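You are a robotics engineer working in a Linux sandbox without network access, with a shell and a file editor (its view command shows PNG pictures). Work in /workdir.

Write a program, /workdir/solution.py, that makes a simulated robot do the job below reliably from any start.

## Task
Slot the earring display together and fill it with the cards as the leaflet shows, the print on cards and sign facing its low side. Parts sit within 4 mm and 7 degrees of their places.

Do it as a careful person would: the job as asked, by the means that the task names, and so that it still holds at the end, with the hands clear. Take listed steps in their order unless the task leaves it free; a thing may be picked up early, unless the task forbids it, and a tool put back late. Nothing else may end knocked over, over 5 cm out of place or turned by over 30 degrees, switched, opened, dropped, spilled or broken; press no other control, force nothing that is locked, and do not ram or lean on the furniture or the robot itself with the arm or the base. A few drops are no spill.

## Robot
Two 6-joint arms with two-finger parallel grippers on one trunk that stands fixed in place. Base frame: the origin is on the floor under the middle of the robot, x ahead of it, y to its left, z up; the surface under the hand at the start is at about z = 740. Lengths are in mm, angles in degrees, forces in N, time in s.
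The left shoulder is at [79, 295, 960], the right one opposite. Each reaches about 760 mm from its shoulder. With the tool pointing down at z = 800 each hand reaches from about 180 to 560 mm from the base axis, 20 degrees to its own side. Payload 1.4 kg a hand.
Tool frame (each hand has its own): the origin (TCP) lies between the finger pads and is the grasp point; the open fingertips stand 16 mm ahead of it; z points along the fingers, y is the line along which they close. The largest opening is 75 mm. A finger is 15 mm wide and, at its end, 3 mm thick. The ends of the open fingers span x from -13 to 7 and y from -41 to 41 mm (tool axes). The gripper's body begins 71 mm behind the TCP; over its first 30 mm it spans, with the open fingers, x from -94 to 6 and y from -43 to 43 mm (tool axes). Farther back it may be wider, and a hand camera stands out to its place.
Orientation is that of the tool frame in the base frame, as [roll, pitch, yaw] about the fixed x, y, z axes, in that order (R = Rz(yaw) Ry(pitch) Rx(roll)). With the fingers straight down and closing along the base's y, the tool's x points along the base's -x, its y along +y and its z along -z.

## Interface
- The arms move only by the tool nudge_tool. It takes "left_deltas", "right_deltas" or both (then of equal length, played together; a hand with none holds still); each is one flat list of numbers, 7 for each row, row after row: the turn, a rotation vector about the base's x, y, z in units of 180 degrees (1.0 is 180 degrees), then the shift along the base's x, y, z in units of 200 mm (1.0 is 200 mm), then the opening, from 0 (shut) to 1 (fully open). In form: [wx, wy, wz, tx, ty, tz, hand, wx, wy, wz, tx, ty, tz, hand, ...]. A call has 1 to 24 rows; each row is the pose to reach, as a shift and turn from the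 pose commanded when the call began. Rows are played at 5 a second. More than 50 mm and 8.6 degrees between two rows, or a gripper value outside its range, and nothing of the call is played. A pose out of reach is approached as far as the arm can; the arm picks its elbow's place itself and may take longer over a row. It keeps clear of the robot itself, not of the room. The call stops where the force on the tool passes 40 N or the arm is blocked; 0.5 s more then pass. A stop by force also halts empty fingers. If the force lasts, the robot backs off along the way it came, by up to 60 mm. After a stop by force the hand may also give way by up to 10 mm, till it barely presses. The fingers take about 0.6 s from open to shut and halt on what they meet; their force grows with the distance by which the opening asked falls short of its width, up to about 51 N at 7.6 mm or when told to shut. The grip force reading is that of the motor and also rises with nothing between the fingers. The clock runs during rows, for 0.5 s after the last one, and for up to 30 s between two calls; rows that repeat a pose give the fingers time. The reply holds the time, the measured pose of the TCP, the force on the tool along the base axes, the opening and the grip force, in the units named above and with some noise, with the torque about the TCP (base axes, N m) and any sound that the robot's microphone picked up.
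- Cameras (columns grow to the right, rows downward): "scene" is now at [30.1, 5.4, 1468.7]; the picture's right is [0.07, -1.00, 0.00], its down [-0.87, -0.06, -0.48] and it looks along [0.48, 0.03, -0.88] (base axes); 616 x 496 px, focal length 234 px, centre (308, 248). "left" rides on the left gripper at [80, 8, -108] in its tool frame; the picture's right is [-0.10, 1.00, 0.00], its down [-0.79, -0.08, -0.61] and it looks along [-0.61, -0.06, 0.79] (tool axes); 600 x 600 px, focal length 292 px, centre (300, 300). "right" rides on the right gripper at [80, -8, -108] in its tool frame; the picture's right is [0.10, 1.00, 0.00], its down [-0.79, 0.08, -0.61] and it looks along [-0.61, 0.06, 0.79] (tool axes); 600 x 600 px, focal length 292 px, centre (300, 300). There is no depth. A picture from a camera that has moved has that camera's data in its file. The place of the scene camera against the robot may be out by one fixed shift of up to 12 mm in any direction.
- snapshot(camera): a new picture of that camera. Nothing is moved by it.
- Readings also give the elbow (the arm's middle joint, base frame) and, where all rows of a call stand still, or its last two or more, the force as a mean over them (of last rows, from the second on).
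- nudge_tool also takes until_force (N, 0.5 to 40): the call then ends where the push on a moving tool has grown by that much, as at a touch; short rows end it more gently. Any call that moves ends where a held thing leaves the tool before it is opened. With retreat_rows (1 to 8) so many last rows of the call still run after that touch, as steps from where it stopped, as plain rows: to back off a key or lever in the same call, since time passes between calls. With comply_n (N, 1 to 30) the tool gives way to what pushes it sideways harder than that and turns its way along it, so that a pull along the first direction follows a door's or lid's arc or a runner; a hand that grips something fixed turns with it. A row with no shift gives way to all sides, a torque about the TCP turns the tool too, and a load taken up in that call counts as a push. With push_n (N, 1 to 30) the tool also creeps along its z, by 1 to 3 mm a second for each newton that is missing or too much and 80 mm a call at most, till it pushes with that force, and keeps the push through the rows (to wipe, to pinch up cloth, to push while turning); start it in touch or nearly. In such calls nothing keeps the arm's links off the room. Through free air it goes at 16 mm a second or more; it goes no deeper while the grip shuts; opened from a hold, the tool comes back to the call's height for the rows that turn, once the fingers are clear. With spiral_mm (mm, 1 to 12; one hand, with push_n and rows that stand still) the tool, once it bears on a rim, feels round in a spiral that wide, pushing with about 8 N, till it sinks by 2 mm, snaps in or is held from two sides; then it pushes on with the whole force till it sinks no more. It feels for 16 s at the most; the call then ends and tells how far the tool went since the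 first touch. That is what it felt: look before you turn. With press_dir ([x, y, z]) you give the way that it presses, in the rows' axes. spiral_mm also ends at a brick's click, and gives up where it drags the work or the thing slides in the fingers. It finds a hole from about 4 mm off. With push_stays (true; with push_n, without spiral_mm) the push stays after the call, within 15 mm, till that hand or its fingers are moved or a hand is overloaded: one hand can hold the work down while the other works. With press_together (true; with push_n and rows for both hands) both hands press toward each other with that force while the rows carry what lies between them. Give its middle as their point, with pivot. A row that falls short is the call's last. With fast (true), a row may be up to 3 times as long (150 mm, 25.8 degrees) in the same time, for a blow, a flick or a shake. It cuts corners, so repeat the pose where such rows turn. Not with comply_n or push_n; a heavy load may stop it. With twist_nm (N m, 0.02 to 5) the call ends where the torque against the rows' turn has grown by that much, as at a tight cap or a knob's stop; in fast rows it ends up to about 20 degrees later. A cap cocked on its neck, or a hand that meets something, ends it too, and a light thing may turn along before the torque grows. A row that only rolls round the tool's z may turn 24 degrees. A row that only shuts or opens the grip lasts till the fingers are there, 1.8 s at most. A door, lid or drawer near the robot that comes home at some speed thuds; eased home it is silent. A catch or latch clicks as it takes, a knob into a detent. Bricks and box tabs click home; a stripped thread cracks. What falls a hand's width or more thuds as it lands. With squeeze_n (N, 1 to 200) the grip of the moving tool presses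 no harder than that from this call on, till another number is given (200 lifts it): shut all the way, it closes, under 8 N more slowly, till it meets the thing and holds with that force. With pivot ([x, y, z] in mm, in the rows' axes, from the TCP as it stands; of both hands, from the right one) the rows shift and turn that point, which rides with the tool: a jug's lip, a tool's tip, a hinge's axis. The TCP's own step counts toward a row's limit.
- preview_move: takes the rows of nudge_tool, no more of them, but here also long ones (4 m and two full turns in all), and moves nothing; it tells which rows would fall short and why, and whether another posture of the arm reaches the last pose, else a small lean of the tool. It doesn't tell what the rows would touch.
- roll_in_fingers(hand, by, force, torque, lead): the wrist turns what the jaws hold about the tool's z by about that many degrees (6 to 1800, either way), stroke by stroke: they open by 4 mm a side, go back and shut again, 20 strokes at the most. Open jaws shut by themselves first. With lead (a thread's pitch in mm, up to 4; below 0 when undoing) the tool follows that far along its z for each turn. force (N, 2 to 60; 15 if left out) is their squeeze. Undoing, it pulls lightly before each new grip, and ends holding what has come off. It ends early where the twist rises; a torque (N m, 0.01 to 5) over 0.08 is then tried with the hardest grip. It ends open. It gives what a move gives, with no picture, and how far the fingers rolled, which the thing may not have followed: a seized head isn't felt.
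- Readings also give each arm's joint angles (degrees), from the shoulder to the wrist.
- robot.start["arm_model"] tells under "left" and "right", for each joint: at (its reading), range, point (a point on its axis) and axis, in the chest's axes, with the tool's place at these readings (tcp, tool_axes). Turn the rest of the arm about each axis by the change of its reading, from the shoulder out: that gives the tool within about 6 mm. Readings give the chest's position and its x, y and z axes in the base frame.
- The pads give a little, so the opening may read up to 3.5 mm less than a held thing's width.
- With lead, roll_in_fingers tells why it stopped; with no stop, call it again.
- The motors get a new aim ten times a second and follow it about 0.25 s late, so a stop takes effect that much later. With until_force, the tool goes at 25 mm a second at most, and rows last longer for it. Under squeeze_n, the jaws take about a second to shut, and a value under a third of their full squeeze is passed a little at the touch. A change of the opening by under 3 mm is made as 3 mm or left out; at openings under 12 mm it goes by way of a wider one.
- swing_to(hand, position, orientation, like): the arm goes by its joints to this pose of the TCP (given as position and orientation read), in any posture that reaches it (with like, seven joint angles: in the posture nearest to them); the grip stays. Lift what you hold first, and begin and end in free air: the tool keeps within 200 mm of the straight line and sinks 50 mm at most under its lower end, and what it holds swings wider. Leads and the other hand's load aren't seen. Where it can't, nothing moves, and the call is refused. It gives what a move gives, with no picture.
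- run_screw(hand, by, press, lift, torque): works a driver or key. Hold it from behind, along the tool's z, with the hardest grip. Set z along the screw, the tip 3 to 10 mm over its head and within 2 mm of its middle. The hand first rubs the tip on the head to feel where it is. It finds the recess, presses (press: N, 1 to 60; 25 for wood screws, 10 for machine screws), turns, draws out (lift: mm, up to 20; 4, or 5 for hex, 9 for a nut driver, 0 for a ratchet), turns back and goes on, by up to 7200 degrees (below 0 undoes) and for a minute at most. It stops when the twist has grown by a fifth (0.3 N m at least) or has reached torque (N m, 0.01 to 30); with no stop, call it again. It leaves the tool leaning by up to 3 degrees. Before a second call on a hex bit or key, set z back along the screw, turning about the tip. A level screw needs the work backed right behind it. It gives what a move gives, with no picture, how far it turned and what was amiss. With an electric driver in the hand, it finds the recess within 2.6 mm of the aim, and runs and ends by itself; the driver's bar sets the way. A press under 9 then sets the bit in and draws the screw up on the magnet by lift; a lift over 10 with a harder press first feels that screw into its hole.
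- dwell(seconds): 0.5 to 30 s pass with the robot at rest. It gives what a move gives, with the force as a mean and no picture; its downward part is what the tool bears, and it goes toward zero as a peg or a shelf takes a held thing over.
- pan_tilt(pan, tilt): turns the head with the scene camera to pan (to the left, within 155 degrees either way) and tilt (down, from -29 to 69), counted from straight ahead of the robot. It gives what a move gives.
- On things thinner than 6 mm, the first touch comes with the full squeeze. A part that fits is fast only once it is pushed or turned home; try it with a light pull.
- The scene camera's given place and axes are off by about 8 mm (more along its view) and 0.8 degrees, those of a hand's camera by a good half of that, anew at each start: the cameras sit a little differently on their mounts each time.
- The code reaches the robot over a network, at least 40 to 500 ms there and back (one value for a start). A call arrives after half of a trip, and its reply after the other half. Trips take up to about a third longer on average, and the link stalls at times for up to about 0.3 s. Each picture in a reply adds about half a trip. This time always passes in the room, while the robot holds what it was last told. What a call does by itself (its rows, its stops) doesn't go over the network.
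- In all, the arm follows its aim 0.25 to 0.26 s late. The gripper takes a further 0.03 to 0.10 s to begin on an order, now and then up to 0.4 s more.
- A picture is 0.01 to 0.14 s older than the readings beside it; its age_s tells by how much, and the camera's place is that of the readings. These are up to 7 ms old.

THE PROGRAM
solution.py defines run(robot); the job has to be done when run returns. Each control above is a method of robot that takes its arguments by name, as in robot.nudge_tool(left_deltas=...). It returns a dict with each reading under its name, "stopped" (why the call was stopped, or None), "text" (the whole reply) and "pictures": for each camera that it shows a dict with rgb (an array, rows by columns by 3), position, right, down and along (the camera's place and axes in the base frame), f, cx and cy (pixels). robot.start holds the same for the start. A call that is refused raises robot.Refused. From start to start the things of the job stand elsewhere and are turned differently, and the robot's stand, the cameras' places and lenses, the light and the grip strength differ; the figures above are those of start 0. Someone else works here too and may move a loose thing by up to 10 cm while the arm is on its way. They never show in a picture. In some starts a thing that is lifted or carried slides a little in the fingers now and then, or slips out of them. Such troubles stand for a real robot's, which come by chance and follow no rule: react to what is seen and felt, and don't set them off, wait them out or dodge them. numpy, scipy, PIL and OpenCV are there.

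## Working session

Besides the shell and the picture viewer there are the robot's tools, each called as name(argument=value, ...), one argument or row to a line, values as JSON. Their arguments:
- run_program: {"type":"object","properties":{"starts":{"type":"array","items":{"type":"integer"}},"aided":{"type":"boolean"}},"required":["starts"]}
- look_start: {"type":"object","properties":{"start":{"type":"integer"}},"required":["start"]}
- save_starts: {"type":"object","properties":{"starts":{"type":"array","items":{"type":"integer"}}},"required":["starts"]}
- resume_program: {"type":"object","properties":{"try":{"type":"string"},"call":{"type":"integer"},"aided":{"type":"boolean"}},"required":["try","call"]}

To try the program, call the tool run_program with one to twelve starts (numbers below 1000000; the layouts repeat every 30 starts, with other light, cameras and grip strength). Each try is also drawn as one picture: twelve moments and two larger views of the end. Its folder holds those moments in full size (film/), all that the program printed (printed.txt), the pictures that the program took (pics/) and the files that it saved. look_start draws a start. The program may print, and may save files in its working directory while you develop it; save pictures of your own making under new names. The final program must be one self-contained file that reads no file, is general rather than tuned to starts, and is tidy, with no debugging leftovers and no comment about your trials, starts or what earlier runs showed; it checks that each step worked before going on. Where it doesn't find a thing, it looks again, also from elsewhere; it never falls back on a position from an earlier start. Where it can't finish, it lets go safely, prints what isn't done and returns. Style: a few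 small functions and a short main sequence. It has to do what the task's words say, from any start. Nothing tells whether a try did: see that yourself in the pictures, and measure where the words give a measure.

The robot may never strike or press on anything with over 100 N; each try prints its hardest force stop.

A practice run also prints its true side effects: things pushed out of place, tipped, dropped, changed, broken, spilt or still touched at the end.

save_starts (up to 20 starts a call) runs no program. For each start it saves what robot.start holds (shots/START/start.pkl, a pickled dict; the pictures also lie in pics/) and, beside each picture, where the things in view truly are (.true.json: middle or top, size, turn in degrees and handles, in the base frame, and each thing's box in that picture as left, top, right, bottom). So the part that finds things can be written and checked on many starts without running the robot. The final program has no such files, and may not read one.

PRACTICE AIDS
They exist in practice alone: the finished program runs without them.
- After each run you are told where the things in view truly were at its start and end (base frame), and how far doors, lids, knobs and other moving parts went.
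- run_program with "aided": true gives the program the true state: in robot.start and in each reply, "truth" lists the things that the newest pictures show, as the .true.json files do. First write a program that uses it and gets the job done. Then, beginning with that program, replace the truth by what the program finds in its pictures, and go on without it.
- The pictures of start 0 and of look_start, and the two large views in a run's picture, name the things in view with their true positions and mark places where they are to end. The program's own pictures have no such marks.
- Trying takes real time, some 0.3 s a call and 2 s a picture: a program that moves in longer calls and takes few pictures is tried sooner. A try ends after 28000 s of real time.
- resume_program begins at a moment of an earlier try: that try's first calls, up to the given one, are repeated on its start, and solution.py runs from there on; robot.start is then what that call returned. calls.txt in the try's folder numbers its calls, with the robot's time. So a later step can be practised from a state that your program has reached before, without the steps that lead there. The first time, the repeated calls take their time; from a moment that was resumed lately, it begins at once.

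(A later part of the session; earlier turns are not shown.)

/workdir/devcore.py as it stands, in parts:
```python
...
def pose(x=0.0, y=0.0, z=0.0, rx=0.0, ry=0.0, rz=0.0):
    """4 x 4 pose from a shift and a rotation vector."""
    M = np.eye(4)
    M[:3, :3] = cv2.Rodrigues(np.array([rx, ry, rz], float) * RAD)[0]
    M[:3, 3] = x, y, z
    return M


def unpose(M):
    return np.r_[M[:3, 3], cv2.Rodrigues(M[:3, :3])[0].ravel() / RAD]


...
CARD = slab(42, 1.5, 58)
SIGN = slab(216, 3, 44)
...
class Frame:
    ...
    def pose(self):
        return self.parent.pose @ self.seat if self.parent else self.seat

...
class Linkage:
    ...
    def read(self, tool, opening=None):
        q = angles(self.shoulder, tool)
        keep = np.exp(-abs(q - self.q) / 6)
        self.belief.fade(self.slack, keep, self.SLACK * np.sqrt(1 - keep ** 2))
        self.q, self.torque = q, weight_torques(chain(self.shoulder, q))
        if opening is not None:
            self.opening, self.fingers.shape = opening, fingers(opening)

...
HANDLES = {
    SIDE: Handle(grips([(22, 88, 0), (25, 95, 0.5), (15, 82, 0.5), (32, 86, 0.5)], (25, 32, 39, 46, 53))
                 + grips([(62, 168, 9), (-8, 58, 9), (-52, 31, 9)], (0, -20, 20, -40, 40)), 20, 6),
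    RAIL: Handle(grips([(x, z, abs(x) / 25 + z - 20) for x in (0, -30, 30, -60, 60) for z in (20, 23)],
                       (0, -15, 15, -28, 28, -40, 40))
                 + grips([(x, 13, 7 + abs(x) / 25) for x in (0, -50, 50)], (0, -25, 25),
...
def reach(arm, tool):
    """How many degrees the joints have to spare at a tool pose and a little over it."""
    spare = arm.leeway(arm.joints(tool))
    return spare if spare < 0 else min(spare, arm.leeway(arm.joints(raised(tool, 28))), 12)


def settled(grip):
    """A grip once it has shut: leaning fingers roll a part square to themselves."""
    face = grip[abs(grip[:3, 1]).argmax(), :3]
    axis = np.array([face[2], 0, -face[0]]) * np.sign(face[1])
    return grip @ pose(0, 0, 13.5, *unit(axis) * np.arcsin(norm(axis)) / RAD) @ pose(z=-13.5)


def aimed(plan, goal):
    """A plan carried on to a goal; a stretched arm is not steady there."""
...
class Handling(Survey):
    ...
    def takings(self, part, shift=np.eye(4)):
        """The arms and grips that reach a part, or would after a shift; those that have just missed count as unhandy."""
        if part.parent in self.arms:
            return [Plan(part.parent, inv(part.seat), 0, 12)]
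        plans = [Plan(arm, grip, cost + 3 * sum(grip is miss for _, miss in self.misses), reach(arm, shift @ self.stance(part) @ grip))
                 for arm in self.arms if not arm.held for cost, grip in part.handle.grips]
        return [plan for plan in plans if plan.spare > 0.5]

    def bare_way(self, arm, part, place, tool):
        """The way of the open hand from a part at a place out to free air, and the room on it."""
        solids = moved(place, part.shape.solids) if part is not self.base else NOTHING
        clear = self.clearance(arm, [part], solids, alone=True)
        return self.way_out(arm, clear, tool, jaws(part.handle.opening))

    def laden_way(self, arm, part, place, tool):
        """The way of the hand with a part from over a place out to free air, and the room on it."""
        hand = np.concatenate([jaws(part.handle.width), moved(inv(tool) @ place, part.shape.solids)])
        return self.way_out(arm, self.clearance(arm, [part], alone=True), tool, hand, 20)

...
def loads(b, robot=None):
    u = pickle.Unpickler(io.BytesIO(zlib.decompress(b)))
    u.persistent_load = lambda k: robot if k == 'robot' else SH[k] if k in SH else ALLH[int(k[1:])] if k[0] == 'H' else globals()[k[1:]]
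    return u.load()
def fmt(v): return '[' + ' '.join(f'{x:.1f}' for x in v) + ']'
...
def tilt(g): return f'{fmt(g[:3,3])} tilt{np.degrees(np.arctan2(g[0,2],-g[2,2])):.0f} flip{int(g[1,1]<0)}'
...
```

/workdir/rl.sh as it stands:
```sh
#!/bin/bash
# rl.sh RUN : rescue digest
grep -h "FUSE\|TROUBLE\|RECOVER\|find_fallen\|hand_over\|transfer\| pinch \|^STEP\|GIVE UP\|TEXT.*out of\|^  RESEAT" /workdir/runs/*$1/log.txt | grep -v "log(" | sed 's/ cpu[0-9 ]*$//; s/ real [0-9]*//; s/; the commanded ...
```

```bash
cd /workdir && grep -n "would meet" runs/035_start41/log.txt | head -3 | cut -c1-300; n=$(grep -n "would meet" runs/035_start41/log.txt | head -1 | cut -d: -f1); sed -n "$((n-30)),$((n+40))p" runs/035_start41/log.txt | cut -c1-260; cat dev.py | head -150
```

```text
184:   TEXT 232 ["right hand out of reach, approached as far as the arm can: row 4 (row 4: the arm would meet the robot's body; short by 4.0 mm and 1.0 degrees)"]
 192 t504 look right holder83 base85 stand81 rail79 rail89 side*51
 194 t510 hover right n2 [0.6 -0.2 1.4 -0.0 -0.0 0.2]
 197 t512 look left base74 stand59 holder70 side*58 side41 sign73
 197 t512 look right holder83 base86 stand78 rail73 rail86 side*45
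   DOWN side [0.0 -0.2 10.1] [0.0 0.1 9.8] r0.0
 201 t516 look left base75 stand62 holder68 side*57 side42 sign75
 201 t516 look right holder84 base83 stand77 rail74 rail88 side*46
   pressed [0.0 -0.0 -11.0] -> [-0.2 0.0 -0.2] [-0.2 -0.2 -0.4] r-0.1 
 206 t523 look left base74 stand60 holder67 side64 side40 sign60
 206 t523 look right holder77 base89 stand84 rail84 rail78 side49 sign73
  STATE side h-0.2 x-0.2 r-0.1;
 206 t523 plan side right [22.0 0.0 88.0] tilt39 flip0 lean0
 209 t534 go right n2 q[2, 2, 128, 13, -12, 15]
 210 t534 look right stand81 side55 sign75
 212 t538 look right stand80 side57 sign74
 213 t540 hover right n1 [-0.4 0.2 0.1 0.0 0.1 -0.1]
 215 t543 close_on side True w5.5 off[0.2 0.0 -0.4 0.0 -0.5 0.0]
 217 t551 go right n2 q[41, 4, 131, 14, -24, 35]
 219 t551 look left base74 stand55 holder68 side67 side*51 sign71
 219 t551 look right base81 stand83 holder86 side*48 sign66 side74
 222 t563 go left n1 q[-52, -25, 134, 23, 10, -18]
 224 t563 look left base81 stand74 holder73 side*55 side52 sign64
 224 t563 look right base87 stand83 holder86 side*48 sign54 side75
 225 t566 hover right n1 [-0.3 -0.4 0.1 -0.2 0.2 0.1]
 227 t566 look left base82 stand73 holder73 side*52 side54 sign67
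 227 t566 look right base87 stand83 holder88 side*49 sign54 side74
 228 t570 hover right n1 [0.6 -0.3 -0.3 -0.1 0.0 -0.1]
 231 t573 look left base73 stand73 holder73 side*52 side54 sign66
 231 t573 look right base86 stand83 holder87 side*46 sign53
   DOWN side [0.3 -0.0 9.2] [0.3 -0.0 9.8] r-0.1
   TEXT 232 ["right hand out of reach, approached as far as the arm can: row 4 (row 4: the arm would meet the robot's body; short by 4.0 mm and 1.0 degrees)"]
  TROUBLE the right arm was stopped: out of reach
  RECOVER 232 None
   TEXT 233 []
  TROUBLE the right arm fell short
 237 t591 go left n1 q[55, -8, 98, 72, 0, 0]
  TROUBLE the right arm fell short
  RECOVER 239 None
  TROUBLE the right arm fell short
  RECOVER 242 None
 246 t610 look scene base0 stand74 holder77 rail75 rail71 rail71 side0 side*0 sign37
 246 t610 locate base False [315.0 -12.7 -90.8]
 248 t613 locate base False [315.0 -12.7 -90.8]
 250 t616 locate base False [315.0 -12.7 -90.8]
 252 t619 locate base False [315.0 -12.7 -90.8]
 254 t630 go left n2 q[-32, 6, 132, 31, -52, 76]
 255 t630 look left base0 stand58 side*40 side0 sign68
 255 t630 locate base False [315.0 -12.7 -90.8]
 257 t641 go left n2 q[14, -1, 121, 60, -14, 83]
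 258 t641 look left base0 holder76 stand83 rail68 rail66 rail69 side0
 258 t641 locate base False [315.0 -12.7 -90.8]
 260 t652 go right n2 q[-15, 11, 114, 66, 22, -95] err[-0.2 -2.8 3.4 -2.6 -1.8 -2.8] bias[0.6 -0.0 -1.3 1.0 1.4 1.5]
 261 t652 look right base0 holder79 stand60 rail73 side*58 sign62
 261 t652 locate base False [315.0 -12.7 -90.8]
 263 t662 go left n1 q[-22, 56, 48, 77, -41, 92]
 264 t662 look left base0 stand55 side*31 side0 sign59
 264 t662 locate base False [315.0 -12.7 -90.8]
 266 t674 go left n1 q[30, 6, 137, 0, -28, 37]
 267 t674 look left holder79 rail75
 267 t674 locate base False [315.0 -12.7 -90.8]
 268 t680 go right n2 q[-20, 1, 118, 63, 11, -77] err[0.3 -1.5 2.9 -1.0 -1.2 -2.1] bias[0.4 0.2 -1.4 0.6 1.1 1.3]
 269 t680 look right base0 stand50 side*59 sign75
 269 t680 locate base False [315.0 -12.7 -90.8]
 271 t693 go left n2 q[-16, 37, 104, -8, 18, -50]
 272 t693 look left holder37 rail72
 272 t693 locate base False [315.0 -12.7 -90.8]
 274 t705 go right n2 q[25, 58, 45, 58, -39, 59] err[-0.1 -0.8 1.6 1.8 2.7 0.0] bias[0.3 0.4 -1.2 -0.3 -0.3 0.6]
 275 t705 look right stand84 side*50 sign76
 275 t705 locate base False [315.0 -12.7 -90.8]
  TROUBLE the base is nowhere to be seen
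  RECOVER 275 None


# ================= DEV ONLY
import pickle, zlib, io, time, traceback, os, sys
np.set_printoptions(precision=2, suppress=True, linewidth=200)
SH = dict(BASE=BASE, SIDE=SIDE, RAIL=RAIL, CARD=CARD, SIGN=SIGN, CARD_HOLDER=CARD_HOLDER, SIDE_HOLDER=SIDE_HOLDER)
LOGF = None; FUSE = []; SLIP = {}; RS = np.random.default_rng()
ALLH = list(HANDLES.values()) + sum(HOLDS.values(), [])
def log(*a):
    global LOGF
    if LOGF is None: LOGF = open('log.txt', 'w')
    print(*a, file=LOGF, flush=True)
class Rob:
    def __init__(s, r): s.r = r; s.start = r.start; s.Refused = r.Refused; s.n = 0; s.t = 0; s.last = None; s.pic = None
    def slip(s, kw):
        arm, far = FUSE; key = arm.name + '_deltas'
        if not arm.held: FUSE.clear()
        if key not in kw or not FUSE: return s.r.nudge_tool(**kw)
        R = np.reshape(kw[key], (-1, 7)); c = np.cumsum(norm(np.diff(np.r_[[np.zeros(3)], R[:, 3:6]], axis=0), axis=1)) * 200
        if c[-1] < far or len(R) < 3: FUSE[1] -= c[-1]; return s.r.nudge_tool(**kw)
        k = min(int(np.argmax(c >= far)), 20); R = R[np.minimum(np.r_[:k + 2, k + 1], len(R) - 1)]; R[k:, 6] = max(arm.opening + 5, 12) / 75; FUSE.clear()
        s.r.nudge_tool(**{key: R.ravel().tolist()}); r = dict(s.r.nudge_tool(**{key: [0.] * 21})); s.n += 1
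        r['stopped'] = 'INJECTED slip'; r['text'] = fmt(r[arm.name + '_position']); return r
    def __getattr__(s, k):
        def f(**kw):
            r = s.slip(kw) if k == 'nudge_tool' and FUSE else getattr(s.r, k)(**kw); s.n += 1; s.t = r.get('t', s.t); s.last = r
            if k == 'snapshot': s.pic = r['pictures'][kw['camera']]
            if r.get('stopped'): log('   STOPPED', s.n, r['stopped'], r['text'][:300])
            elif k == 'nudge_tool':
                odd = [l for l in r['text'].split('\n') if l.strip() and not l.startswith(('left_', 'right_', 't:', 'chest', 'head pan', 'left joints', 'right joints'))]
                key = ''.join(c for c in str(odd) if not c.isdigit())
                if key != getattr(Rob, 'key', '[]'): log('   TEXT', s.n, odd)
                Rob.key = key
            return r
        return f
def dumps(o):
    b = io.BytesIO(); p = pickle.Pickler(b)
    def pid(x):
        if isinstance(x, Rob) or type(x).__name__ == 'Fake': return 'robot'
        if isinstance(x, type) and x.__name__ in globals() and x is globals()[x.__name__] and x.__module__ == Bench.__module__: return 'G' + x.__name__
        if isinstance(x, Handle): return next((f'H{k}' for k, v in enumerate(ALLH) if v is x), None)
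        if isinstance(x, Shape): return next((k for k, v in SH.items() if v is x), None)
    p.persistent_id = pid; p.dump(o); return zlib.compress(b.getvalue(), 1)
def loads(b, robot=None):
    u = pickle.Unpickler(io.BytesIO(zlib.decompress(b)))
    u.persistent_load = lambda k: robot if k == 'robot' else SH[k] if k in SH else ALLH[int(k[1:])] if k[0] == 'H' else globals()[k[1:]]
    return u.load()
def fmt(v): return '[' + ' '.join(f'{x:.1f}' for x in v) + ']'
def trace(cls, name, say):
    f = getattr(cls, name)
    def g(s, *a, **k):
        t0 = time.process_time(); r = f(s, *a, **k)
        m = say(s, r, *a, **k)
        if m: log(f' {s.robot.n} t{s.robot.t:.0f} {name} {m}' + (f' cpu{time.process_time()-t0:.0f}' if time.process_time() - t0 > 3 else ''))
        return r
    setattr(cls, name, g)
_view = Bench.view
def view(s, arm=None):
    v = _view(s, arm); v.n, v.pic = s.robot.n, s.robot.pic; return v
Bench.view = view
_look = Bench.look
SAVE = True
def look(s, view):
    if SAVE:
        fr, h = s.free, s.heights; s.free = s.heights = None
        who = next((a.name for a in s.arms if a.camera is view.camera), 'scene')
        open(f'look{view.n:04d}.z', 'wb').write(dumps((s, who, {k: (cv2.imencode('.jpg', v, [1, 97])[1] if k == 'rgb' else v) for k, v in view.pic.items()})))
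        s.free, s.heights = fr, h
    return _look(s, view)
Bench.look = look
def short(t): return {'holder of the sides': 'stand', 'card holder': 'holder'}.get(t.name, t.name.split()[0][:4]) + ('*' if isinstance(t.parent, Arm) else '')
trace(Bench, 'look', lambda s, r, v: next((a.name for a in s.arms if a.camera is v.camera), 'scene') + ' ' + ' '.join(f'{short(t)}{q*100:.0f}' for t, q in r.items() if q is not None and (t.shape is not CARD or t.parent is not s.holder)))
trace(Survey, 'locate', lambda s, r, v, t: f'{t.name} {r} {fmt(unpose(t.pose)[[0,1,5]])}')
def tilt(g): return f'{fmt(g[:3,3])} tilt{np.degrees(np.arctan2(g[0,2],-g[2,2])):.0f} flip{int(g[1,1]<0)}'
trace(Handling, 'plan', lambda s, r, p, *g, **k: sys._getframe(2).f_code.co_name in ('take', 'reseat', 'draw_holder', 'take_up', 'transfer') and f'{p.name} ' + (f'{r.arm.name} {tilt(r.grip)} lean{np.degrees(np.arcsin(r.grip[2,1])):.0f}' if r else 'None'))
trace(Handling, 'close_on', lambda s, r, p, pl: f'{p.name} {r} w{pl.arm.opening:.1f}' + (f' off{fmt(unpose(pl.grip@p.seat))}' if r else ''))
_off = Seat.offset
def soff(s, part):
    r = _off(s, part); a = part.parent; who = sys._getframe(1).f_code.co_name
    if who == 'never': log(f'   {who} {part.name} off{fmt(r)}' + (f' F{fmt(a.force)}' if isinstance(a, Arm) else ''))
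    return r
Seat.offset = soff
def endstr(seat, part): o = seat.ends(part)[1]; return f'{fmt(o[0])} {fmt(o[1])} r{_off(seat, part)[3]:.1f}'
_ph = Handling.press_home
def ph(s, arm, part, seat, point):
    s.curseat = seat; log('   DOWN', part.name, endstr(seat, part)); _ph(s, arm, part, seat, point); s.curseat = None
Handling.press_home = ph
_bear = Handling.bear
def bear(s, arm, part, pushes, **k):
    who = sys._getframe(1).f_code.co_name; _bear(s, arm, part, pushes, **k); seat = s.seats[part] if who == 'square' else s.curseat
    R = seat.pose[:3, :3]
    log('  ', 'squared' if who == 'square' else 'pressed' if k else 'eased', ' '.join(fmt(f @ R) for p, f in pushes), '->', endstr(seat, part), f'lean{s.lean():.1f}' if part.shape is RAIL else '')
Handling.bear = bear
trace(Display, 'raking', lambda s, r, rail: f'ease{s.ease(rail, level(rail.pose)):.1f} ' + f'{fmt(unpose(rail.pose)[[0,1,5]])} ' + (f'{r.arm.name} {tilt(r.grip)} lean{np.degrees(np.arcsin(r.grip[2,1])):.0f} n{len(r.goal)} merit{r.merit:.1f} cost{r.cost:.1f}' if r else 'None'))
trace(Handling, 'centre', lambda s, r, arm, seat: endstr(seat, s.sign))
trace(Display, 'rake', lambda s, r, rail, p: f'-> {fmt(unpose(rail.pose)[[0,1,5]])} wanted {fmt(unpose(p.goal[-1])[[0,1,5]])}')
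_al = Arm.alight
def al(s, tool, up):
    _al(s, tool, up)
    s.errs = getattr(s, 'errs', 0) + 1
Arm.alight = al
def hov(s, r, goal, grip, *tol, **k):
    n, s.errs = s.errs, 0
    return f'{s.name} n{n} {fmt(unpose(inv(goal)@s.pose@inv(grip)))}'
trace(Arm, 'hover', hov)
trace(Arm, 'pull', lambda s, r, tool, **k: sys._getframe(2).f_code.co_name in ('haul', 'draw_holder') and f'{s.name} {fmt(unpose(inv(tool)@s.pose))} F{fmt(s.force)}')
trace(Bench, 'go', lambda s, r, arm, way: way and f'{arm.name} n{len(way)} q{way[-1].round().astype(int).tolist()}' + (f' err{fmt(arm.true_q-way[-1])} bias{fmt(arm.bias)}' if abs(arm.true_q-way[-1]).max() > 1.2 or abs(arm.bias).max() > 1 else ''))
trace(Display, 'choose_path', lambda s, r: f'{fmt(unpose(r[-1])[[0,1,5]])} n{len(r)} rails{len(s.in_the_way(r)[0])}')
trace(Display, 'hauling', lambda s, r, p: f'{r.arm.name} {fmt(r.grip[:3,3])} {len(r.goal)}/{len(p)}')
def state(d): return (f'LEAN{d.lean():.1f} ' if len(d.seats) > 1 else '') + ' '.join(f'{short(p)} h{s.height(p):.1f} x{s.offset(p)[0]:.1f} r{s.offset(p)[3]:.1f};' for p, s in d.seats.items() if p.shape is not CARD or p is list(d.seats)[-1] or not s.holds(p))
_mend = Handling.mend
def mend(s):
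    if sys._getframe(1).f_code.co_name in ('fit_in', 'check'): log('  STATE', state(s))
    _mend(s)
Handling.mend = mend
_rs = Handling.reseat
def reseat(s, p):
    log('  RESEAT', p.name, fmt(s.seats[p].offset(p))); _rs(s, p); log('  STATE', state(s))
Handling.reseat = reseat
_rec = Rescue.recover
def recover(s):
    log('  RECOVER', s.robot.n, getattr(s, 'why', None)); open(f'ckr{s.robot.n}.z', 'wb').write(dumps((s, 0, s.robot.n))); _rec(s)
Rescue.recover = recover
def lie(p): return f'mid{fmt(middle(p))} x{fmt(p.pose[:3,0]*10)} y{fmt(p.pose[:3,1]*10)} z{fmt(p.pose[:3,2]*10)}'
trace(Rescue, 'find_fallen', lambda s, r, p: f'{p.name} {lie(p)} oriented{s.oriented}')
trace(Rescue, 'orient', lambda s, r, v, p: f'{lie(p)} oriented{s.oriented}')
trace(Rescue, 'transfer', lambda s, r, g, p: f'{g.name} {tilt(r[0])} q{r[1].round().tolist()}')
trace(Rescue, 'hand_over', lambda s, r, p: f'{p.name} now {p.parent.name}')
trace(Handling, 'pinch', lambda s, r, arm, p, *a: (p.handle is not HANDLES[p.shape] or not r or all(a.held for a in s.arms)) and f'{p.name} {arm.name} {r} w{arm.opening:.1f}/{p.handle.width} F{fmt(arm.force)}')

_ti = Trouble.__init__
def ti(s, m): _ti(s, m); log('  TROUBLE', m[:150])
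Trouble.__init__ = ti
_lift = Handling.lift
def lift(s, arm, part):
    if sys._getframe(1).f_code.co_name == 'take' and RS.random() < SLIP.get(part.shape, 0): FUSE[:] = arm, RS.uniform(15, 80) if RS.random() < .35 else RS.uniform(80, 380); log('  FUSE', part.name, int(FUSE[1]))
    _lift(s, arm, part)
Handling.lift = lift
_ins = Handling.insert
def ins(s, *a): FUSE.clear(); _ins(s, *a)
Handling.insert = ins
RESUME = None; STOP = 99; EXTRA = None
def run(robot):
    rob = Rob(robot); t0 = time.time(); k = 0
    if RESUME:
        d, k, rob.n = loads(open(RESUME, 'rb').read(), rob)
    else: d = Display(rob)
    steps = leaflet(d)
    try:
        while k < min(len(steps), STOP):
```

```bash
cd /workdir && grep -h "TEXT.*out of" runs/0[23]*/log.txt | cut -c1-250 | sort | uniq | head -12; for s in 12 20 25; do echo == $s; ./rl.sh 035_start$s 150 | tail -22; done
```

```text
   TEXT 109 ["right hand out of reach, approached as far as the arm can: row 5 (row 5: the arm would meet the robot's body; short by 6.0 mm and 0.0 degrees)"]
   TEXT 1162 ['right hand out of reach, approached as far as the arm can: row 3 (row 3: joint 4 at its end (1 is at the shoulder); short by 5.0 mm and 1.0 degrees)']
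   TEXT 229 ["right hand out of reach, approached as far as the arm can: row 2 (row 2: the arm would meet the robot's body; short by 9.0 mm and 0.0 degrees)"]
   TEXT 232 ["right hand out of reach, approached as far as the arm can: row 4 (row 4: the arm would meet the robot's body; short by 4.0 mm and 1.0 degrees)"]
   TEXT 236 ["right hand out of reach, approached as far as the arm can: row 1 (row 1: the arm would meet the robot's body; short by 6.0 mm and 0.0 degrees)"]
   TEXT 256 ["right hand out of reach, approached as far as the arm can: row 2 (row 2: the arm would meet the robot's body; short by 7.0 mm and 0.0 degrees)"]
   TEXT 363 ["right hand out of reach, approached as far as the arm can: row 2 (row 2: the arm would meet the robot's body; short by 6.0 mm and 0.0 degrees)"]
   TEXT 382 ["right hand out of reach, approached as far as the arm can: row 18 (row 18: the arm would meet the robot's body; short by 3.0 mm and 1.0 degrees)"]
   TEXT 405 ["right hand out of reach, approached as far as the arm can: row 2 (row 2: the arm would meet the robot's body; short by 10.0 mm and 0.0 degrees)"]
   TEXT 424 ["right hand out of reach, approached as far as the arm can: row 22 (row 22: the arm would meet the robot's body; short by 3.0 mm and 1.0 degrees)"]
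   TEXT 45 ["left hand out of reach, approached as far as the arm can: row 7 (row 7: the arm would meet the robot's body; short by 8.0 mm and 0.0 degrees)"]
   TEXT 47 ["right hand out of reach, approached as far as the arm can: row 12 (row 12: the arm would meet the robot's body; short by 4.0 mm and 0.0 degrees)"]
== 12
 390 t764 pinch rail left True w17.4/18 F[0.3 0.1 1.1]
 403 t815 transfer left [30.0 0.0 20.0] tilt-0 flip1 q[-12.0, 6.0, 108.0, 27.0, -64.0, -68.0]
 418 t848 pinch rail right True w17.4/18 F[-0.3 -0.6 1.0]
 422 t861 hand_over rail now right
[4] [5]    TEXT 628 ['left hand out of reach, approached as far as the arm can: row 13 (row 13: the arm would meet the other arm; short by 4.0 mm and 1.0 degr
  TROUBLE the left : out of reach
R628    TEXT 630 ['left hand out of reach, approached as far as the arm can: row 1 (row 1: the arm would meet the other arm; short by 3.0 mm and 1.0 degree
  TROUBLE the left : out of reach
  TROUBLE the yellow card cannot be handed over
R644   TROUBLE the yellow card cannot be handed over
R658   TROUBLE the yellow card cannot be handed over
R672   TROUBLE the yellow card cannot be handed over
R686   TROUBLE the yellow card cannot be handed over
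R700   TROUBLE the yellow card cannot be handed over
R714   TROUBLE the yellow card cannot be handed over
    self.hand_over(part)
  File "solution.py", line 1830, in hand_over
    grip, offer = self.transfer(giver, part)
  File "solution.py", line 1822, in transfer
GIVE UP
  TROUBLE the left : stopped in row 10 (left hand): the held thing left the tool
  TROUBLE the yellow card has slipped out
== 20
[0] [1] [2] [3]   FUSE rail 36
  TROUBLE the left : INJECTED slip
R279  296 t594 find_fallen rail mid[418.6 405.6 749.2] x[-10.0 -0.3 0.0] y[0.3 -10.0 -0.1] z[0.0 -0.0 10.0] orientedTrue
rs rs [4] [5]   FUSE yellow card 61
  TROUBLE the right : INJECTED slip
R646  672 t1268 find_fallen yellow card mid[388.3 162.2 781.8] x[-4.5 -6.9 5.7] y[8.6 -5.0 0.9] z[2.3 5.3 8.2] orientedTrue
  TROUBLE the yellow card cannot be handed over
R690   TROUBLE the yellow card cannot be handed over
R704   TROUBLE the yellow card cannot be handed over
R718   TROUBLE the yellow card cannot be handed over
R733   TROUBLE the yellow card cannot be handed over
R748   TROUBLE the yellow card cannot be handed over
R762   TROUBLE the yellow card cannot be handed over
    self.hand_over(part)
  File "solution.py", line 1830, in hand_over
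    grip, offer = self.transfer(giver, part)
  File "solution.py", line 1822, in transfer
GIVE UP
== 25
 179 t446 pinch side left True w5.4/6 F[0.1 -2.0 0.9]
 183 t460 hand_over side now left
[3]   FUSE rail 114
  TROUBLE the left : INJECTED slip
R287  313 t743 find_fallen rail mid[352.8 246.7 748.5] x[1.2 9.9 -0.0] y[-9.9 1.2 -0.0] z[-0.0 0.0 10.0] orientedTrue
rs rs rs rs rs rs [4]   FUSE red card 156
  TROUBLE the left : INJECTED slip
R661  677 t1443 find_fallen red card mid[582.2 156.6 740.2] x[-5.1 -8.6 0.0] y[-0.0 -0.0 -10.0] z[8.6 -5.1 -0.0] orientedTrue
 689 t1474 pinch red card left True w25.3/27 F[-0.2 0.4 4.8]
  TROUBLE the left : stopped in row 4 (left hand): the held thing left the tool
R690  705 t1514 find_fallen red card mid[583.0 153.5 740.0] x[-5.2 -8.5 0.0] y[-0.0 0.0 -10.0] z[8.5 -5.2 -0.0] orientedTrue
 715 t1538 pinch red card left True w26.2/27 F[-2.4 0.1 2.4]
 722 t1563 transfer left [0.0 0.0 59.0] tilt-10 flip1 q[-36.0, 31.0, 75.0, 49.0, -47.0, 46.0]
  TROUBLE the right : stopped in row 3 (left hand): the held thing left the tool
R739   TROUBLE the red card cannot be made out
R772   TROUBLE the red card cannot be made out
R804   TROUBLE the red card cannot be made out
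R844   TROUBLE the red card cannot be made out
R883   TROUBLE the red card cannot be made out
    self.hand_over(part)
  File "solution.py", line 1827, in hand_over
GIVE UP
```

```bash
cd /workdir && grep -n "" runs/035_start12/log.txt | awk -F: '{print}' | sed -n '/ 61[0-9] t/,/ 65[0-9] t/p' | cut -c1-220 | head -50; echo; sed -n '/ 672 t/,/ 70[0-9] t/p' runs/035_start20/log.txt | cut -c1-220 | head -30; echo;  sed -n '/ 722 t/,/ 775 t/p' runs/035_start25/log.txt | cut -c1-220 | head -50
```

```text
448: 610 t1183 go left n2 q[5, 46, 74, 61, 0, 103]
449: 611 t1183 look left holder70
450: 613 t1185 look left holder71
451: 616 t1191 hover left n3 [-0.1 0.1 -1.2 0.2 0.1 -0.0]
452: 619 t1195 close_on yellow card True w0.7 off[0.9 0.0 -0.2 0.0 -0.9 0.0]
453: 622 t1207 go left n3 q[-47, 47, 56, 78, 0, 54]
454: 624 t1207 look right base87 holder69 stand85 rail68 rail73 side67 side53 rail75 sign49 yell*52 yell69 red78 red82 red82
455: 624 t1207 look left base50 stand65 rail67 rail63 rail62 side48 side49 sign54 red66 red78 yell*48 red52 yell59
456: 627 t1209 look right base87 holder69 stand85 rail68 rail74 side68 side50 rail76 sign48 yell*63 yell68 red78 red81 red82
457: 627 t1209 look left base58 stand67 rail68 rail63 rail61 side46 side42 sign54 red67 red54 red80 yell*47 yell60
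458:   TEXT 628 ['left hand out of reach, approached as far as the arm can: row 13 (row 13: the arm would meet the other arm; short by 4.0 mm and 1.0 degrees)']
459:  TROUBLE the left arm was stopped: out of reach
460:  RECOVER 628 None
461:   TEXT 629 []
462:   TEXT 630 ['left hand out of reach, approached as far as the arm can: row 1 (row 1: the arm would meet the other arm; short by 3.0 mm and 1.0 degrees)']
463:  TROUBLE the left arm was stopped: out of reach
464:   TEXT 631 []
465: 634 t1234 go left n2 q[55, -8, 98, 72, 0, 0]
466: 636 t1241 go right n1 q[-55, -8, 98, 72, 0, 0]
467: 638 t1242 look scene base86 stand84 holder80 rail79 rail73 rail82 side72 side87 sign0 yell49 red58 red58 red67 yell*36
468: 640 t1252 go left n1 q[-29, -2, 107, 49, -22, -29]
469: 641 t1252 look left base64 stand65 holder77 rail73 rail68 rail76 side49 side51 sign0 yell*62 red69 red57 red58 yell69
470: 643 t1263 go right n1 q[44, -24, 151, -15, -3, 44]
471: 644 t1263 look right base80 stand77 holder77 rail74 rail70 side63 side65 sign0 yell78 red82 yell*76 red74 red83
472: 644 t1263 orient mid[315.0 66.7 986.7] x[8.9 1.2 4.3] y[1.3 8.6 -5.0] z[-4.3 5.0 7.5] orientedTrue
473:  TROUBLE the yellow card cannot be handed over
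474:  RECOVER 644 None
475: 648 t1276 go left n1 q[55, -8, 98, 72, 0, 0]
476: 650 t1286 go right n1 q[-55, -8, 98, 72, 0, 0]

 672 t1268 look left holder77 base89 side47
 672 t1268 orient mid[388.3 162.2 781.8] x[-4.5 -6.9 5.7] y[8.6 -5.0 0.9] z[2.3 5.3 8.2] orientedTrue
 672 t1268 find_fallen yellow card mid[388.3 162.2 781.8] x[-4.5 -6.9 5.7] y[8.6 -5.0 0.9] z[2.3 5.3 8.2] orientedTrue cpu14
 672 t1268 plan yellow card left [0.0 0.0 59.0] tilt-10 flip0 lean0
 672 t1268 plan yellow card left [22.8 0.0 49.8] tilt-65 flip1 lean0
 672 t1268 plan yellow card None
 672 t1268 plan yellow card None
 675 t1280 go left n1 q[-16, 22, 110, 51, -25, 106]
 676 t1280 look left base69 stand79 holder79 rail72 rail65 rail75 side60 side41 sign79 yell66 red84 yell70
 678 t1282 look left base67 stand81 holder78 rail76 rail63 rail80 side58 side37 sign78 yell70 yell66 red86
 679 t1284 hover left n1 [0.6 0.9 0.8 -0.2 -0.3 0.0]
 681 t1286 close_on yellow card True w0.7 off[-1.1 0.0 -1.3 0.0 0.4 0.0]
 684 t1300 go right n1 q[-55, -8, 98, 72, 0, 0] err[-0.0 1.0 -1.6 0.7 -0.0 0.0] bias[0.3 0.5 0.6 -0.5 -0.3 0.1]
 686 t1308 go left n2 q[-67, 8, 99, 38, 10, 107]
 687 t1308 look left base67 stand81 rail67 rail79 rail84 side67 side73 sign62 yell*67 red77 red74 red73 yell51 yell66
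 689 t1316 go right n1 q[-23, -41, 150, 10, 61, 13]
 690 t1316 look right side67 side73 rail62 yell*78 red76 red76 sign72
 690 t1316 orient mid[316.1 -99.8 1003.9] x[-9.8 -1.4 -1.6] y[0.4 -8.5 5.2] z[-2.1 5.0 8.4] orientedTrue
  TROUBLE the yellow card cannot be handed over
  RECOVER 690 None
 694 t1332 go left n1 q[55, -8, 98, 72, 0, 0]
 696 t1338 go right n1 q[-55, -8, 98, 72, 0, 0] err[0.1 1.2 -0.5 -0.0 0.3 -0.2] bias[0.4 0.1 0.6 -0.5 -0.5 0.0]
 698 t1339 look scene base74 stand71 holder74 rail69 rail75 rail73 side80 side69 sign0 yell52 red45 red43 yell*30 red46 yell55
 700 t1348 go left n1 q[-23, -2, 92, 76, -30, -4]

 722 t1563 look right holder81 side54 rail81 rail65 rail78 red*65 red69
 722 t1563 orient mid[362.6 94.4 904.3] x[-8.1 -3.0 -5.1] y[1.4 7.4 -6.6] z[5.8 -6.1 -5.5] orientedTrue
 722 t1563 plan red card right [0.0 0.0 59.0] tilt-10 flip1 lean0
 722 t1563 transfer left [0.0 0.0 59.0] tilt-10 flip1 q[-36.0, 31.0, 75.0, 49.0, -47.0, 46.0]
 724 t1575 go right n1 q[-55, -8, 98, 72, 0, 0]
 726 t1582 go left n2 q[-36, 31, 75, 49, -47, 46]
 728 t1589 go right n1 q[-4, 4, 114, 43, 60, 25]
 729 t1589 look left stand72 side62 rail76 rail71 rail73 sign67 red*74 red63
 730 t1589 look right base67 holder71 stand84 rail70 rail76 rail72 side76 side58 sign81 red*76 red74
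 732 t1593 look left stand72 side62 rail78 rail72 rail75 sign68 red*75 red65
 733 t1593 look right base63 holder73 stand85 rail70 rail71 rail78 side58 side73 sign81 red*76 red76
 735 t1597 look right base60 holder75 stand86 rail68 rail68 rail80 side54 side72 sign76 red*72 red81
 737 t1602 hover right n2 [-0.3 -1.1 1.7 -0.1 0.1 0.1]
   STOPPED 739 stopped in row 3 (left hand): the held thing left the tool; the commanded pose is now the measured one t: 1605.0
left_position: [379.3, -63.7, 996.8]
left_orientation: [-160.4, 53.9, 99.4]
left_force: [1.6, -1.2, 0.7]
left_mean force: [0.28, 0.08, -0.02]
left_ft_torque: [0.0, 0.07, -0.01]
left_gripper_width: 15.0
left_grip_force: 0.1
left_joint angles: [35.5, 30.1, 0.0, 73.4, 48.2, 39.1, -41.5]
left_
  TROUBLE the right arm was stopped: stopped in row 3 (left hand): the held thing left the tool; the commanded pose is now the measured one
  RECOVER 739 None
 743 t1618 go left n1 q[55, -8, 98, 72, 0, 0]
 745 t1625 go right n1 q[-55, -8, 98, 72, 0, 0]
 747 t1626 look scene base80 holder69 stand82 rail64 rail68 rail76 side68 side67 sign0 red*0 red44
 749 t1636 go left n1 q[-1, 5, 123, 53, -72, -50] err[0.3 1.1 -0.2 1.7 0.2 1.8] bias[-0.0 -0.0 -0.2 -0.2 -0.2 0.0]
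 750 t1636 look left base69 stand70 rail73 rail81 side72 side60 sign55 red*0 red75
 752 t1646 go right n1 q[40, 30, 45, 71, 50, -58]
 753 t1646 look right red*0
 754 t1652 go left n1 q[-6, 24, 112, 47, -66, -53]
 755 t1652 look left base63 stand68 rail69 rail64 rail76 side64 side59 sign58 red*0 red63
 757 t1661 go right n3 q[53, 37, 43, 80, -21, 21]
 758 t1661 look right holder79 base74 stand82 rail64 side63 rail69 side62 rail87 red*0 red88 sign73
 759 t1667 go left n2 q[-10, 39, 118, 63, -72, -71]
 760 t1667 look left base61 stand70 rail64 rail77 rail67 side64 side73 sign68 red65 red*0
 762 t1676 go right n2 q[81, 13, 94, 78, -61, 102]
 763 t1676 look right stand81 holder86 rail68 rail68 side54 side51 sign69 rail86 red*0 red84
 764 t1682 go left n1 q[-7, 15, 112, 77, -63, -62]
 765 t1682 look left base64 stand70 rail63 rail74 rail79 side63 side62 sign73 red*0 red70
 766 t1688 go right n2 q[78, -16, 109, 33, -51, 50]
 767 t1688 look right side65 side53 red*0 red85
 768 t1695 go left n1 q[-18, 21, 109, 35, -68, -80]
 769 t1695 look left base66 stand70 rail57 rail53 rail84 side64 side78 sign79 red*0
 771 t1705 go right n3 q[41, 11, 65, 66, 9, 8]
 772 t1705 look right holder70 rail54 side63 rail77 red*0 red80
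  TROUBLE the red card cannot be made out
  RECOVER 772 None
```

```bash
cd /workdir && ls runs/035_start12/ck* runs/035_start20/ck* runs/035_start1/ck* | tr '\n' ' '; cat > dh.py <<'E'
import sys
from devcore import *
d,_,_ = loads(open(sys.argv[1],'rb').read(), type('Fake',(),{'n':0,'t':0})())
arm = next(a for a in d.arms if a.held); part = arm.held
print(part.name, arm.name, 'grip', tilt(inv(part.seat)), fmt(unpose(inv(part.seat))), 'goal', [fmt(unpose(g)) for g in d.goals], 'base', fmt(unpose(d.base.pose)))
for g in d.goals:
    pl = aimed(d.takings(part)[0], g); print('held merit', pl.merit, 'reach', reach(arm, g@settled(pl.grip)))
    print(' bare', d.bare_way(arm, part, g, g@settled(pl.grip))[1], 'laden', d.laden_way(arm, part, g, g@settled(pl.grip))[1])
    for a in d.arms:
        for cost, grip in HANDLES[part.shape].grips:
            r = reach(a, g@grip)
            if r > 0.5: print('  ', a.name, tilt(grip), f'reach{r:.1f} bare{d.bare_way(a, part, g, g@grip)[1]:.1f} laden{d.laden_way(a, part, g, g@grip)[1]:.1f}')
print([ (t.name, fmt(t.pose[:3,3])) for t in d.things if t.shape in (SIGN,CARD)])
E
OMP_NUM_THREADS=1 python3 dh.py runs/035_start12/ckr644.z; OMP_NUM_THREADS=1 python3 dh.py runs/035_start20/ckr690.z
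```

```text
runs/035_start1/ck01.z runs/035_start1/ck02.z runs/035_start1/ck03.z runs/035_start1/ck04.z runs/035_start1/ck05.z runs/035_start1/ck06.z runs/035_start1/ck07.z runs/035_start1/ck08.z runs/035_start1/ckfail.z runs/035_start1/ckr1006.z runs/035_start1/ckr1124.z runs/035_start1/ckr1247.z runs/035_start1/ckr1356.z runs/035_start1/ckr1464.z runs/035_start1/ckr1576.z runs/035_start1/ckr164.z runs/035_start1/ckr782.z runs/035_start1/ckr856.z runs/035_start12/ck01.z runs/035_start12/ck02.z runs/035_start12/ck03.z runs/035_start12/ck04.z runs/035_start12/ck05.z runs/035_start12/ckfail.z runs/035_start12/ckr359.z runs/035_start12/ckr628.z runs/035_start12/ckr644.z runs/035_start12/ckr658.z runs/035_start12/ckr672.z runs/035_start12/ckr686.z runs/035_start12/ckr700.z runs/035_start12/ckr714.z runs/035_start20/ck01.z runs/035_start20/ck02.z runs/035_start20/ck03.z runs/035_start20/ck04.z runs/035_start20/ck05.z runs/035_start20/ckfail.z runs/035_start20/ckr279.z runs/035_start20/ckr646.z runs/035_start20/ckr690.z runs/035_start20/ckr704.z runs/035_start20/ckr718.z runs/035_start20/ckr733.z runs/035_start20/ckr748.z runs/035_start20/ckr762.z yellow card left grip [8.6 0.4 52.5] tilt-14 flip0 [8.6 0.4 52.5 -0.1 -165.9 -0.1] goal ['[387.6 14.3 810.4 0.0 0.2 -100.6]'] base [395.2 13.1 740.3 -0.0 0.0 -100.4]
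held merit -99 reach -5.342685119416373
 bare -99.0 laden -99.0
   left [0.0 0.0 59.0] tilt0 flip0 reach12.0 bare7.2 laden10.8
   left [0.0 0.0 59.0] tilt-10 flip0 reach1.7 bare1.6 laden-99.0
   left [0.0 0.0 59.0] tilt10 flip0 reach12.0 bare7.2 laden14.0
   left [0.0 0.0 59.0] tilt10 flip1 reach2.8 bare2.8 laden2.8
   left [0.0 0.0 59.0] tilt20 flip0 reach12.0 bare7.2 laden14.0
   left [0.0 0.0 59.0] tilt20 flip1 reach5.4 bare5.4 laden5.4
   left [0.0 0.0 59.0] tilt30 flip0 reach12.0 bare7.2 laden14.0
   left [0.0 0.0 59.0] tilt30 flip1 reach7.4 bare2.7 laden7.4
   left [0.0 0.0 59.0] tilt38 flip0 reach12.0 bare7.2 laden14.0
   left [0.0 0.0 59.0] tilt38 flip1 reach8.4 bare-99.0 laden8.4
   right [0.0 0.0 59.0] tilt-0 flip1 reach12.0 bare7.2 laden11.3
   right [0.0 0.0 59.0] tilt-10 flip1 reach12.0 bare7.2 laden14.0
   right [0.0 0.0 59.0] tilt-20 flip1 reach12.0 bare7.2 laden14.0
   right [0.0 0.0 59.0] tilt-30 flip1 reach12.0 bare7.2 laden14.0
   right [0.0 0.0 59.0] tilt-38 flip1 reach12.0 bare7.2 laden14.0
[('sign', '[595.4 -86.1 745.3]'), ('yellow card', '[399.1 75.0 810.7]'), ('red card', '[441.5 67.2 840.0]'), ('green card', '[558.5 254.5 745.5]'), ('yellow card', '[327.5 52.2 965.0]'), ('green card', '[509.8 327.5 745.5]'), ('red card', '[418.7 -55.1 840.1]'), ('green card', '[460.3 399.8 745.5]'), ('red card', '[430.0 6.2 840.1]'), ('yellow card', '[443.6 269.2 746.5]')]
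yellow card left grip [-0.2 -0.0 59.9] tilt-10 flip0 [-0.2 -0.0 59.9 -0.3 -170.1 0.3] goal ['[381.4 -140.5 810.0 0.0 0.0 -84.6]'] base [382.4 -78.1 740.2 -0.0 0.1 -84.3]
held merit -99 reach -104.05517123147837
 bare -99.0 laden -99.0
   left [0.0 0.0 59.0] tilt30 flip0 reach12.0 bare7.2 laden13.9
   left [0.0 0.0 59.0] tilt38 flip0 reach12.0 bare7.2 laden13.9
   right [0.0 0.0 59.0] tilt0 flip0 reach11.7 bare7.2 laden11.7
   right [0.0 0.0 59.0] tilt-0 flip1 reach12.0 bare7.2 laden13.9
   right [0.0 0.0 59.0] tilt-10 flip0 reach12.0 bare7.2 laden13.9
   right [0.0 0.0 59.0] tilt-10 flip1 reach12.0 bare7.2 laden13.9
   right [0.0 0.0 59.0] tilt10 flip0 reach6.6 bare6.6 laden6.6
   right [0.0 0.0 59.0] tilt10 flip1 reach12.0 bare7.2 laden13.9
   right [0.0 0.0 59.0] tilt-20 flip0 reach12.0 bare7.2 laden13.9
   right [0.0 0.0 59.0] tilt-20 flip1 reach12.0 bare7.2 laden13.9
   right [0.0 0.0 59.0] tilt20 flip0 reach1.0 bare1.0 laden1.0
   right [0.0 0.0 59.0] tilt20 flip1 reach12.0 bare2.4 laden13.6
   right [0.0 0.0 59.0] tilt-30 flip0 reach12.0 bare7.2 laden13.9
   right [0.0 0.0 59.0] tilt-30 flip1 reach12.0 bare7.2 laden13.9
   right [0.0 0.0 59.0] tilt30 flip1 reach11.6 bare-99.0 laden4.6
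   right [0.0 0.0 59.0] tilt-38 flip0 reach12.0 bare7.2 laden13.9
   right [0.0 0.0 59.0] tilt-38 flip1 reach12.0 bare7.2 laden13.9
   right [0.0 0.0 59.0] tilt38 flip1 reach5.7 bare-99.0 laden-99.0
[('sign', '[442.9 -250.7 745.2]'), ('yellow card', '[374.2 -78.2 810.2]'), ('red card', '[412.4 -12.2 839.9]'), ('green card', '[483.1 89.9 745.7]'), ('yellow card', '[368.5 -16.0 810.5]'), ('green card', '[465.8 174.9 745.7]'), ('red card', '[418.0 -73.9 839.8]'), ('green card', '[447.6 261.3 746.0]'), ('red card', '[423.9 -135.9 839.7]'), ('yellow card', '[322.2 -114.3 979.6]')]
```

```bash
cd /workdir && ./rl.sh 035_start1 150 | sed -n 1,40p | cut -c1-130; OMP_NUM_THREADS=1 python3 dh.py runs/035_start1/ckr1124.z | cut -c1-200 | head -60
```

```text
[0] [1] [2] [3]   FUSE rail 139
  TROUBLE the right : INJECTED slip
R164  182 t391 find_fallen rail mid[292.3 -67.5 749.7] x[-1.6 -9.9 0.0] y[9.9 -1.6 0.1] z[-0.1 0.0 10.0] orientedTrue
rs rs rs [4] [5] [6]   FUSE green card 57
  TROUBLE the left : INJECTED slip
R782  801 t1462 find_fallen green card mid[413.6 270.5 775.3] x[-0.2 -10.0 0.0] y[10.0 -0.2 0.9] z[-0.9 0.0 10.0] orientedTrue
[7] [8]   FUSE sign 63
  TROUBLE the right : INJECTED slip
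R856  878 t1641 find_fallen sign mid[437.9 -248.2 763.7] x[10.0 0.2 -0.3] y[-0.3 9.9 -1.5] z[0.3 1.5 9.9] orientedFalse
 887 t1660 pinch sign right True w2.2/3 F[0.0 -0.6 1.9]
 902 t1711 transfer right [50.0 0.0 42.0] tilt-48 flip0 q[20.0, 3.0, 153.0, -69.0, 20.0, 101.0]
 922 t1766 pinch sign left True w2.2/3 F[-1.1 1.3 0.2]
 927 t1785 hand_over sign now left
 932 t1799 transfer left [0.0 0.0 42.0] tilt36 flip1 q[-1.0, 11.0, 117.0, -11.0, -71.0, -59.0]
 951 t1850 pinch sign right True w2.2/3 F[-1.7 -0.4 0.3]
 955 t1864 hand_over sign now right
 960 t1878 transfer right [50.0 0.0 42.0] tilt-48 flip0 q[38.0, -11.0, 151.0, -47.0, -15.0, 91.0]
 976 t1911 pinch sign left True w2.2/3 F[-2.0 1.1 0.4]
 981 t1930 hand_over sign now left
 986 t1948 transfer left [0.0 0.0 42.0] tilt36 flip1 q[-5.0, -19.0, 133.0, -2.0, -25.0, -85.0]
 1002 t1978 pinch sign right True w2.2/3 F[-1.3 -2.9 -0.6]
 1006 t1992 hand_over sign now right
  TROUBLE there is no good grip on the sign
R1006  1027 t2051 transfer right [50.0 0.0 42.0] tilt-48 flip1 q[25.0, -2.0, 102.0, 53.0, 22.0, 87.0]
 1044 t2091 pinch sign left True w1.9/3 F[-1.3 0.9 0.2]
 1048 t2104 hand_over sign now left
 1053 t2118 transfer left [0.0 0.0 42.0] tilt36 flip1 q[-48.0, -12.0, 124.0, 1.0, 13.0, 41.0]
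 1069 t2152 pinch sign right True w2.2/3 F[-0.3 -1.6 -0.2]
 1073 t2168 hand_over sign now right
 1078 t2182 transfer right [50.0 0.0 42.0] tilt-48 flip0 q[41.0, 7.0, 130.0, -43.0, -3.0, 93.0]
 1095 t2222 pinch sign left True w2.5/3 F[-1.3 -0.3 1.2]
 1100 t2241 hand_over sign now left
 1105 t2254 transfer left [-25.0 0.0 42.0] tilt12 flip0 q[-7.0, -10.0, 132.0, -8.0, -34.0, -68.0]
 1120 t2285 pinch sign right True w2.2/3 F[-0.9 -1.5 0.7]
 1124 t2300 hand_over sign now right
  TROUBLE there is no good grip on the sign
R1124  1142 t2347 transfer right [50.0 0.0 42.0] tilt-48 flip0 q[64.0, 36.0, 105.0, -69.0, -59.0, -104.0]
 1161 t2398 pinch sign left True w3.1/3 F[-2.3 0.1 -0.2]
 1166 t2419 hand_over sign now left
 1171 t2433 transfer left [0.0 0.0 42.0] tilt36 flip1 q[-45.0, -7.0, 143.0, -39.0, 25.0, -97.0]
sign right grip [-25.2 0.0 41.8] tilt12 flip0 [-25.2 0.0 41.8 0.0 167.9 0.0] goal ['[461.5 -82.8 909.6 0.2 0.2 -96.1]'] base [399.6 -75.3 740.6 -0.0 0.0 -96.5]
held merit -99 reach -15.099435882641785
 bare -99.0 laden -99.0
   left [0.0 0.0 42.0] tilt48 flip0 reach5.0 bare5.7 laden6.7
   left [-25.0 0.0 42.0] tilt48 flip0 reach9.5 bare6.3 laden7.4
   left [-50.0 0.0 42.0] tilt36 flip1 reach1.0 bare1.0 laden1.0
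   left [-50.0 0.0 42.0] tilt48 flip0 reach12.0 bare6.5 laden9.6
   right [0.0 0.0 42.0] tilt-24 flip1 reach12.0 bare6.5 laden9.6
   right [0.0 0.0 42.0] tilt-36 flip0 reach0.8 bare-99.0 laden0.8
   right [0.0 0.0 42.0] tilt-36 flip1 reach12.0 bare6.5 laden9.6
   right [0.0 0.0 42.0] tilt-48 flip0 reach0.5 bare-99.0 laden0.5
   right [0.0 0.0 42.0] tilt-48 flip1 reach12.0 bare6.5 laden9.6
   right [-25.0 0.0 42.0] tilt-24 flip1 reach11.5 bare6.5 laden9.1
   right [-25.0 0.0 42.0] tilt-36 flip1 reach12.0 bare6.5 laden9.6
   right [-25.0 0.0 42.0] tilt-48 flip1 reach12.0 bare1.8 laden9.6
   right [25.0 0.0 42.0] tilt-12 flip1 reach2.6 bare0.9 laden2.2
   right [25.0 0.0 42.0] tilt-24 flip0 reach3.0 bare3.0 laden3.0
   right [25.0 0.0 42.0] tilt-24 flip1 reach12.0 bare6.5 laden9.6
   right [25.0 0.0 42.0] tilt-36 flip0 reach5.0 bare5.0 laden5.0
   right [25.0 0.0 42.0] tilt-36 flip1 reach12.0 bare6.5 laden9.6
   right [25.0 0.0 42.0] tilt-48 flip0 reach5.6 bare-99.0 laden5.6
   right [25.0 0.0 42.0] tilt-48 flip1 reach12.0 bare6.5 laden9.6
   right [-50.0 0.0 42.0] tilt-24 flip1 reach8.4 bare5.9 laden5.7
   right [-50.0 0.0 42.0] tilt-36 flip1 reach12.0 bare6.5 laden9.6
   right [-50.0 0.0 42.0] tilt-48 flip1 reach12.0 bare-99.0 laden9.6
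   right [50.0 0.0 42.0] tilt-12 flip0 reach3.5 bare3.5 laden3.5
   right [50.0 0.0 42.0] tilt-12 flip1 reach4.9 bare2.3 laden4.4
   right [50.0 0.0 42.0] tilt-24 flip0 reach6.8 bare6.5 laden6.8
   right [50.0 0.0 42.0] tilt-24 flip1 reach12.0 bare6.5 laden9.6
   right [50.0 0.0 42.0] tilt-36 flip0 reach9.4 bare6.5 laden9.4
   right [50.0 0.0 42.0] tilt-36 flip1 reach12.0 bare6.5 laden9.6
   right [50.0 0.0 42.0] tilt-48 flip0 reach11.0 bare6.5 laden9.6
   right [50.0 0.0 42.0] tilt-48 flip1 reach12.0 bare6.5 laden9.6
[('yellow card', '[398.6 -12.9 810.9]'), ('red card', '[442.4 -17.9 840.3]'), ('green card', '[340.5 -130.9 780.6]'), ('yellow card', '[391.2 -74.6 811.0]'), ('green card', '[348.0 -69.2 780.9]'), ('r
```

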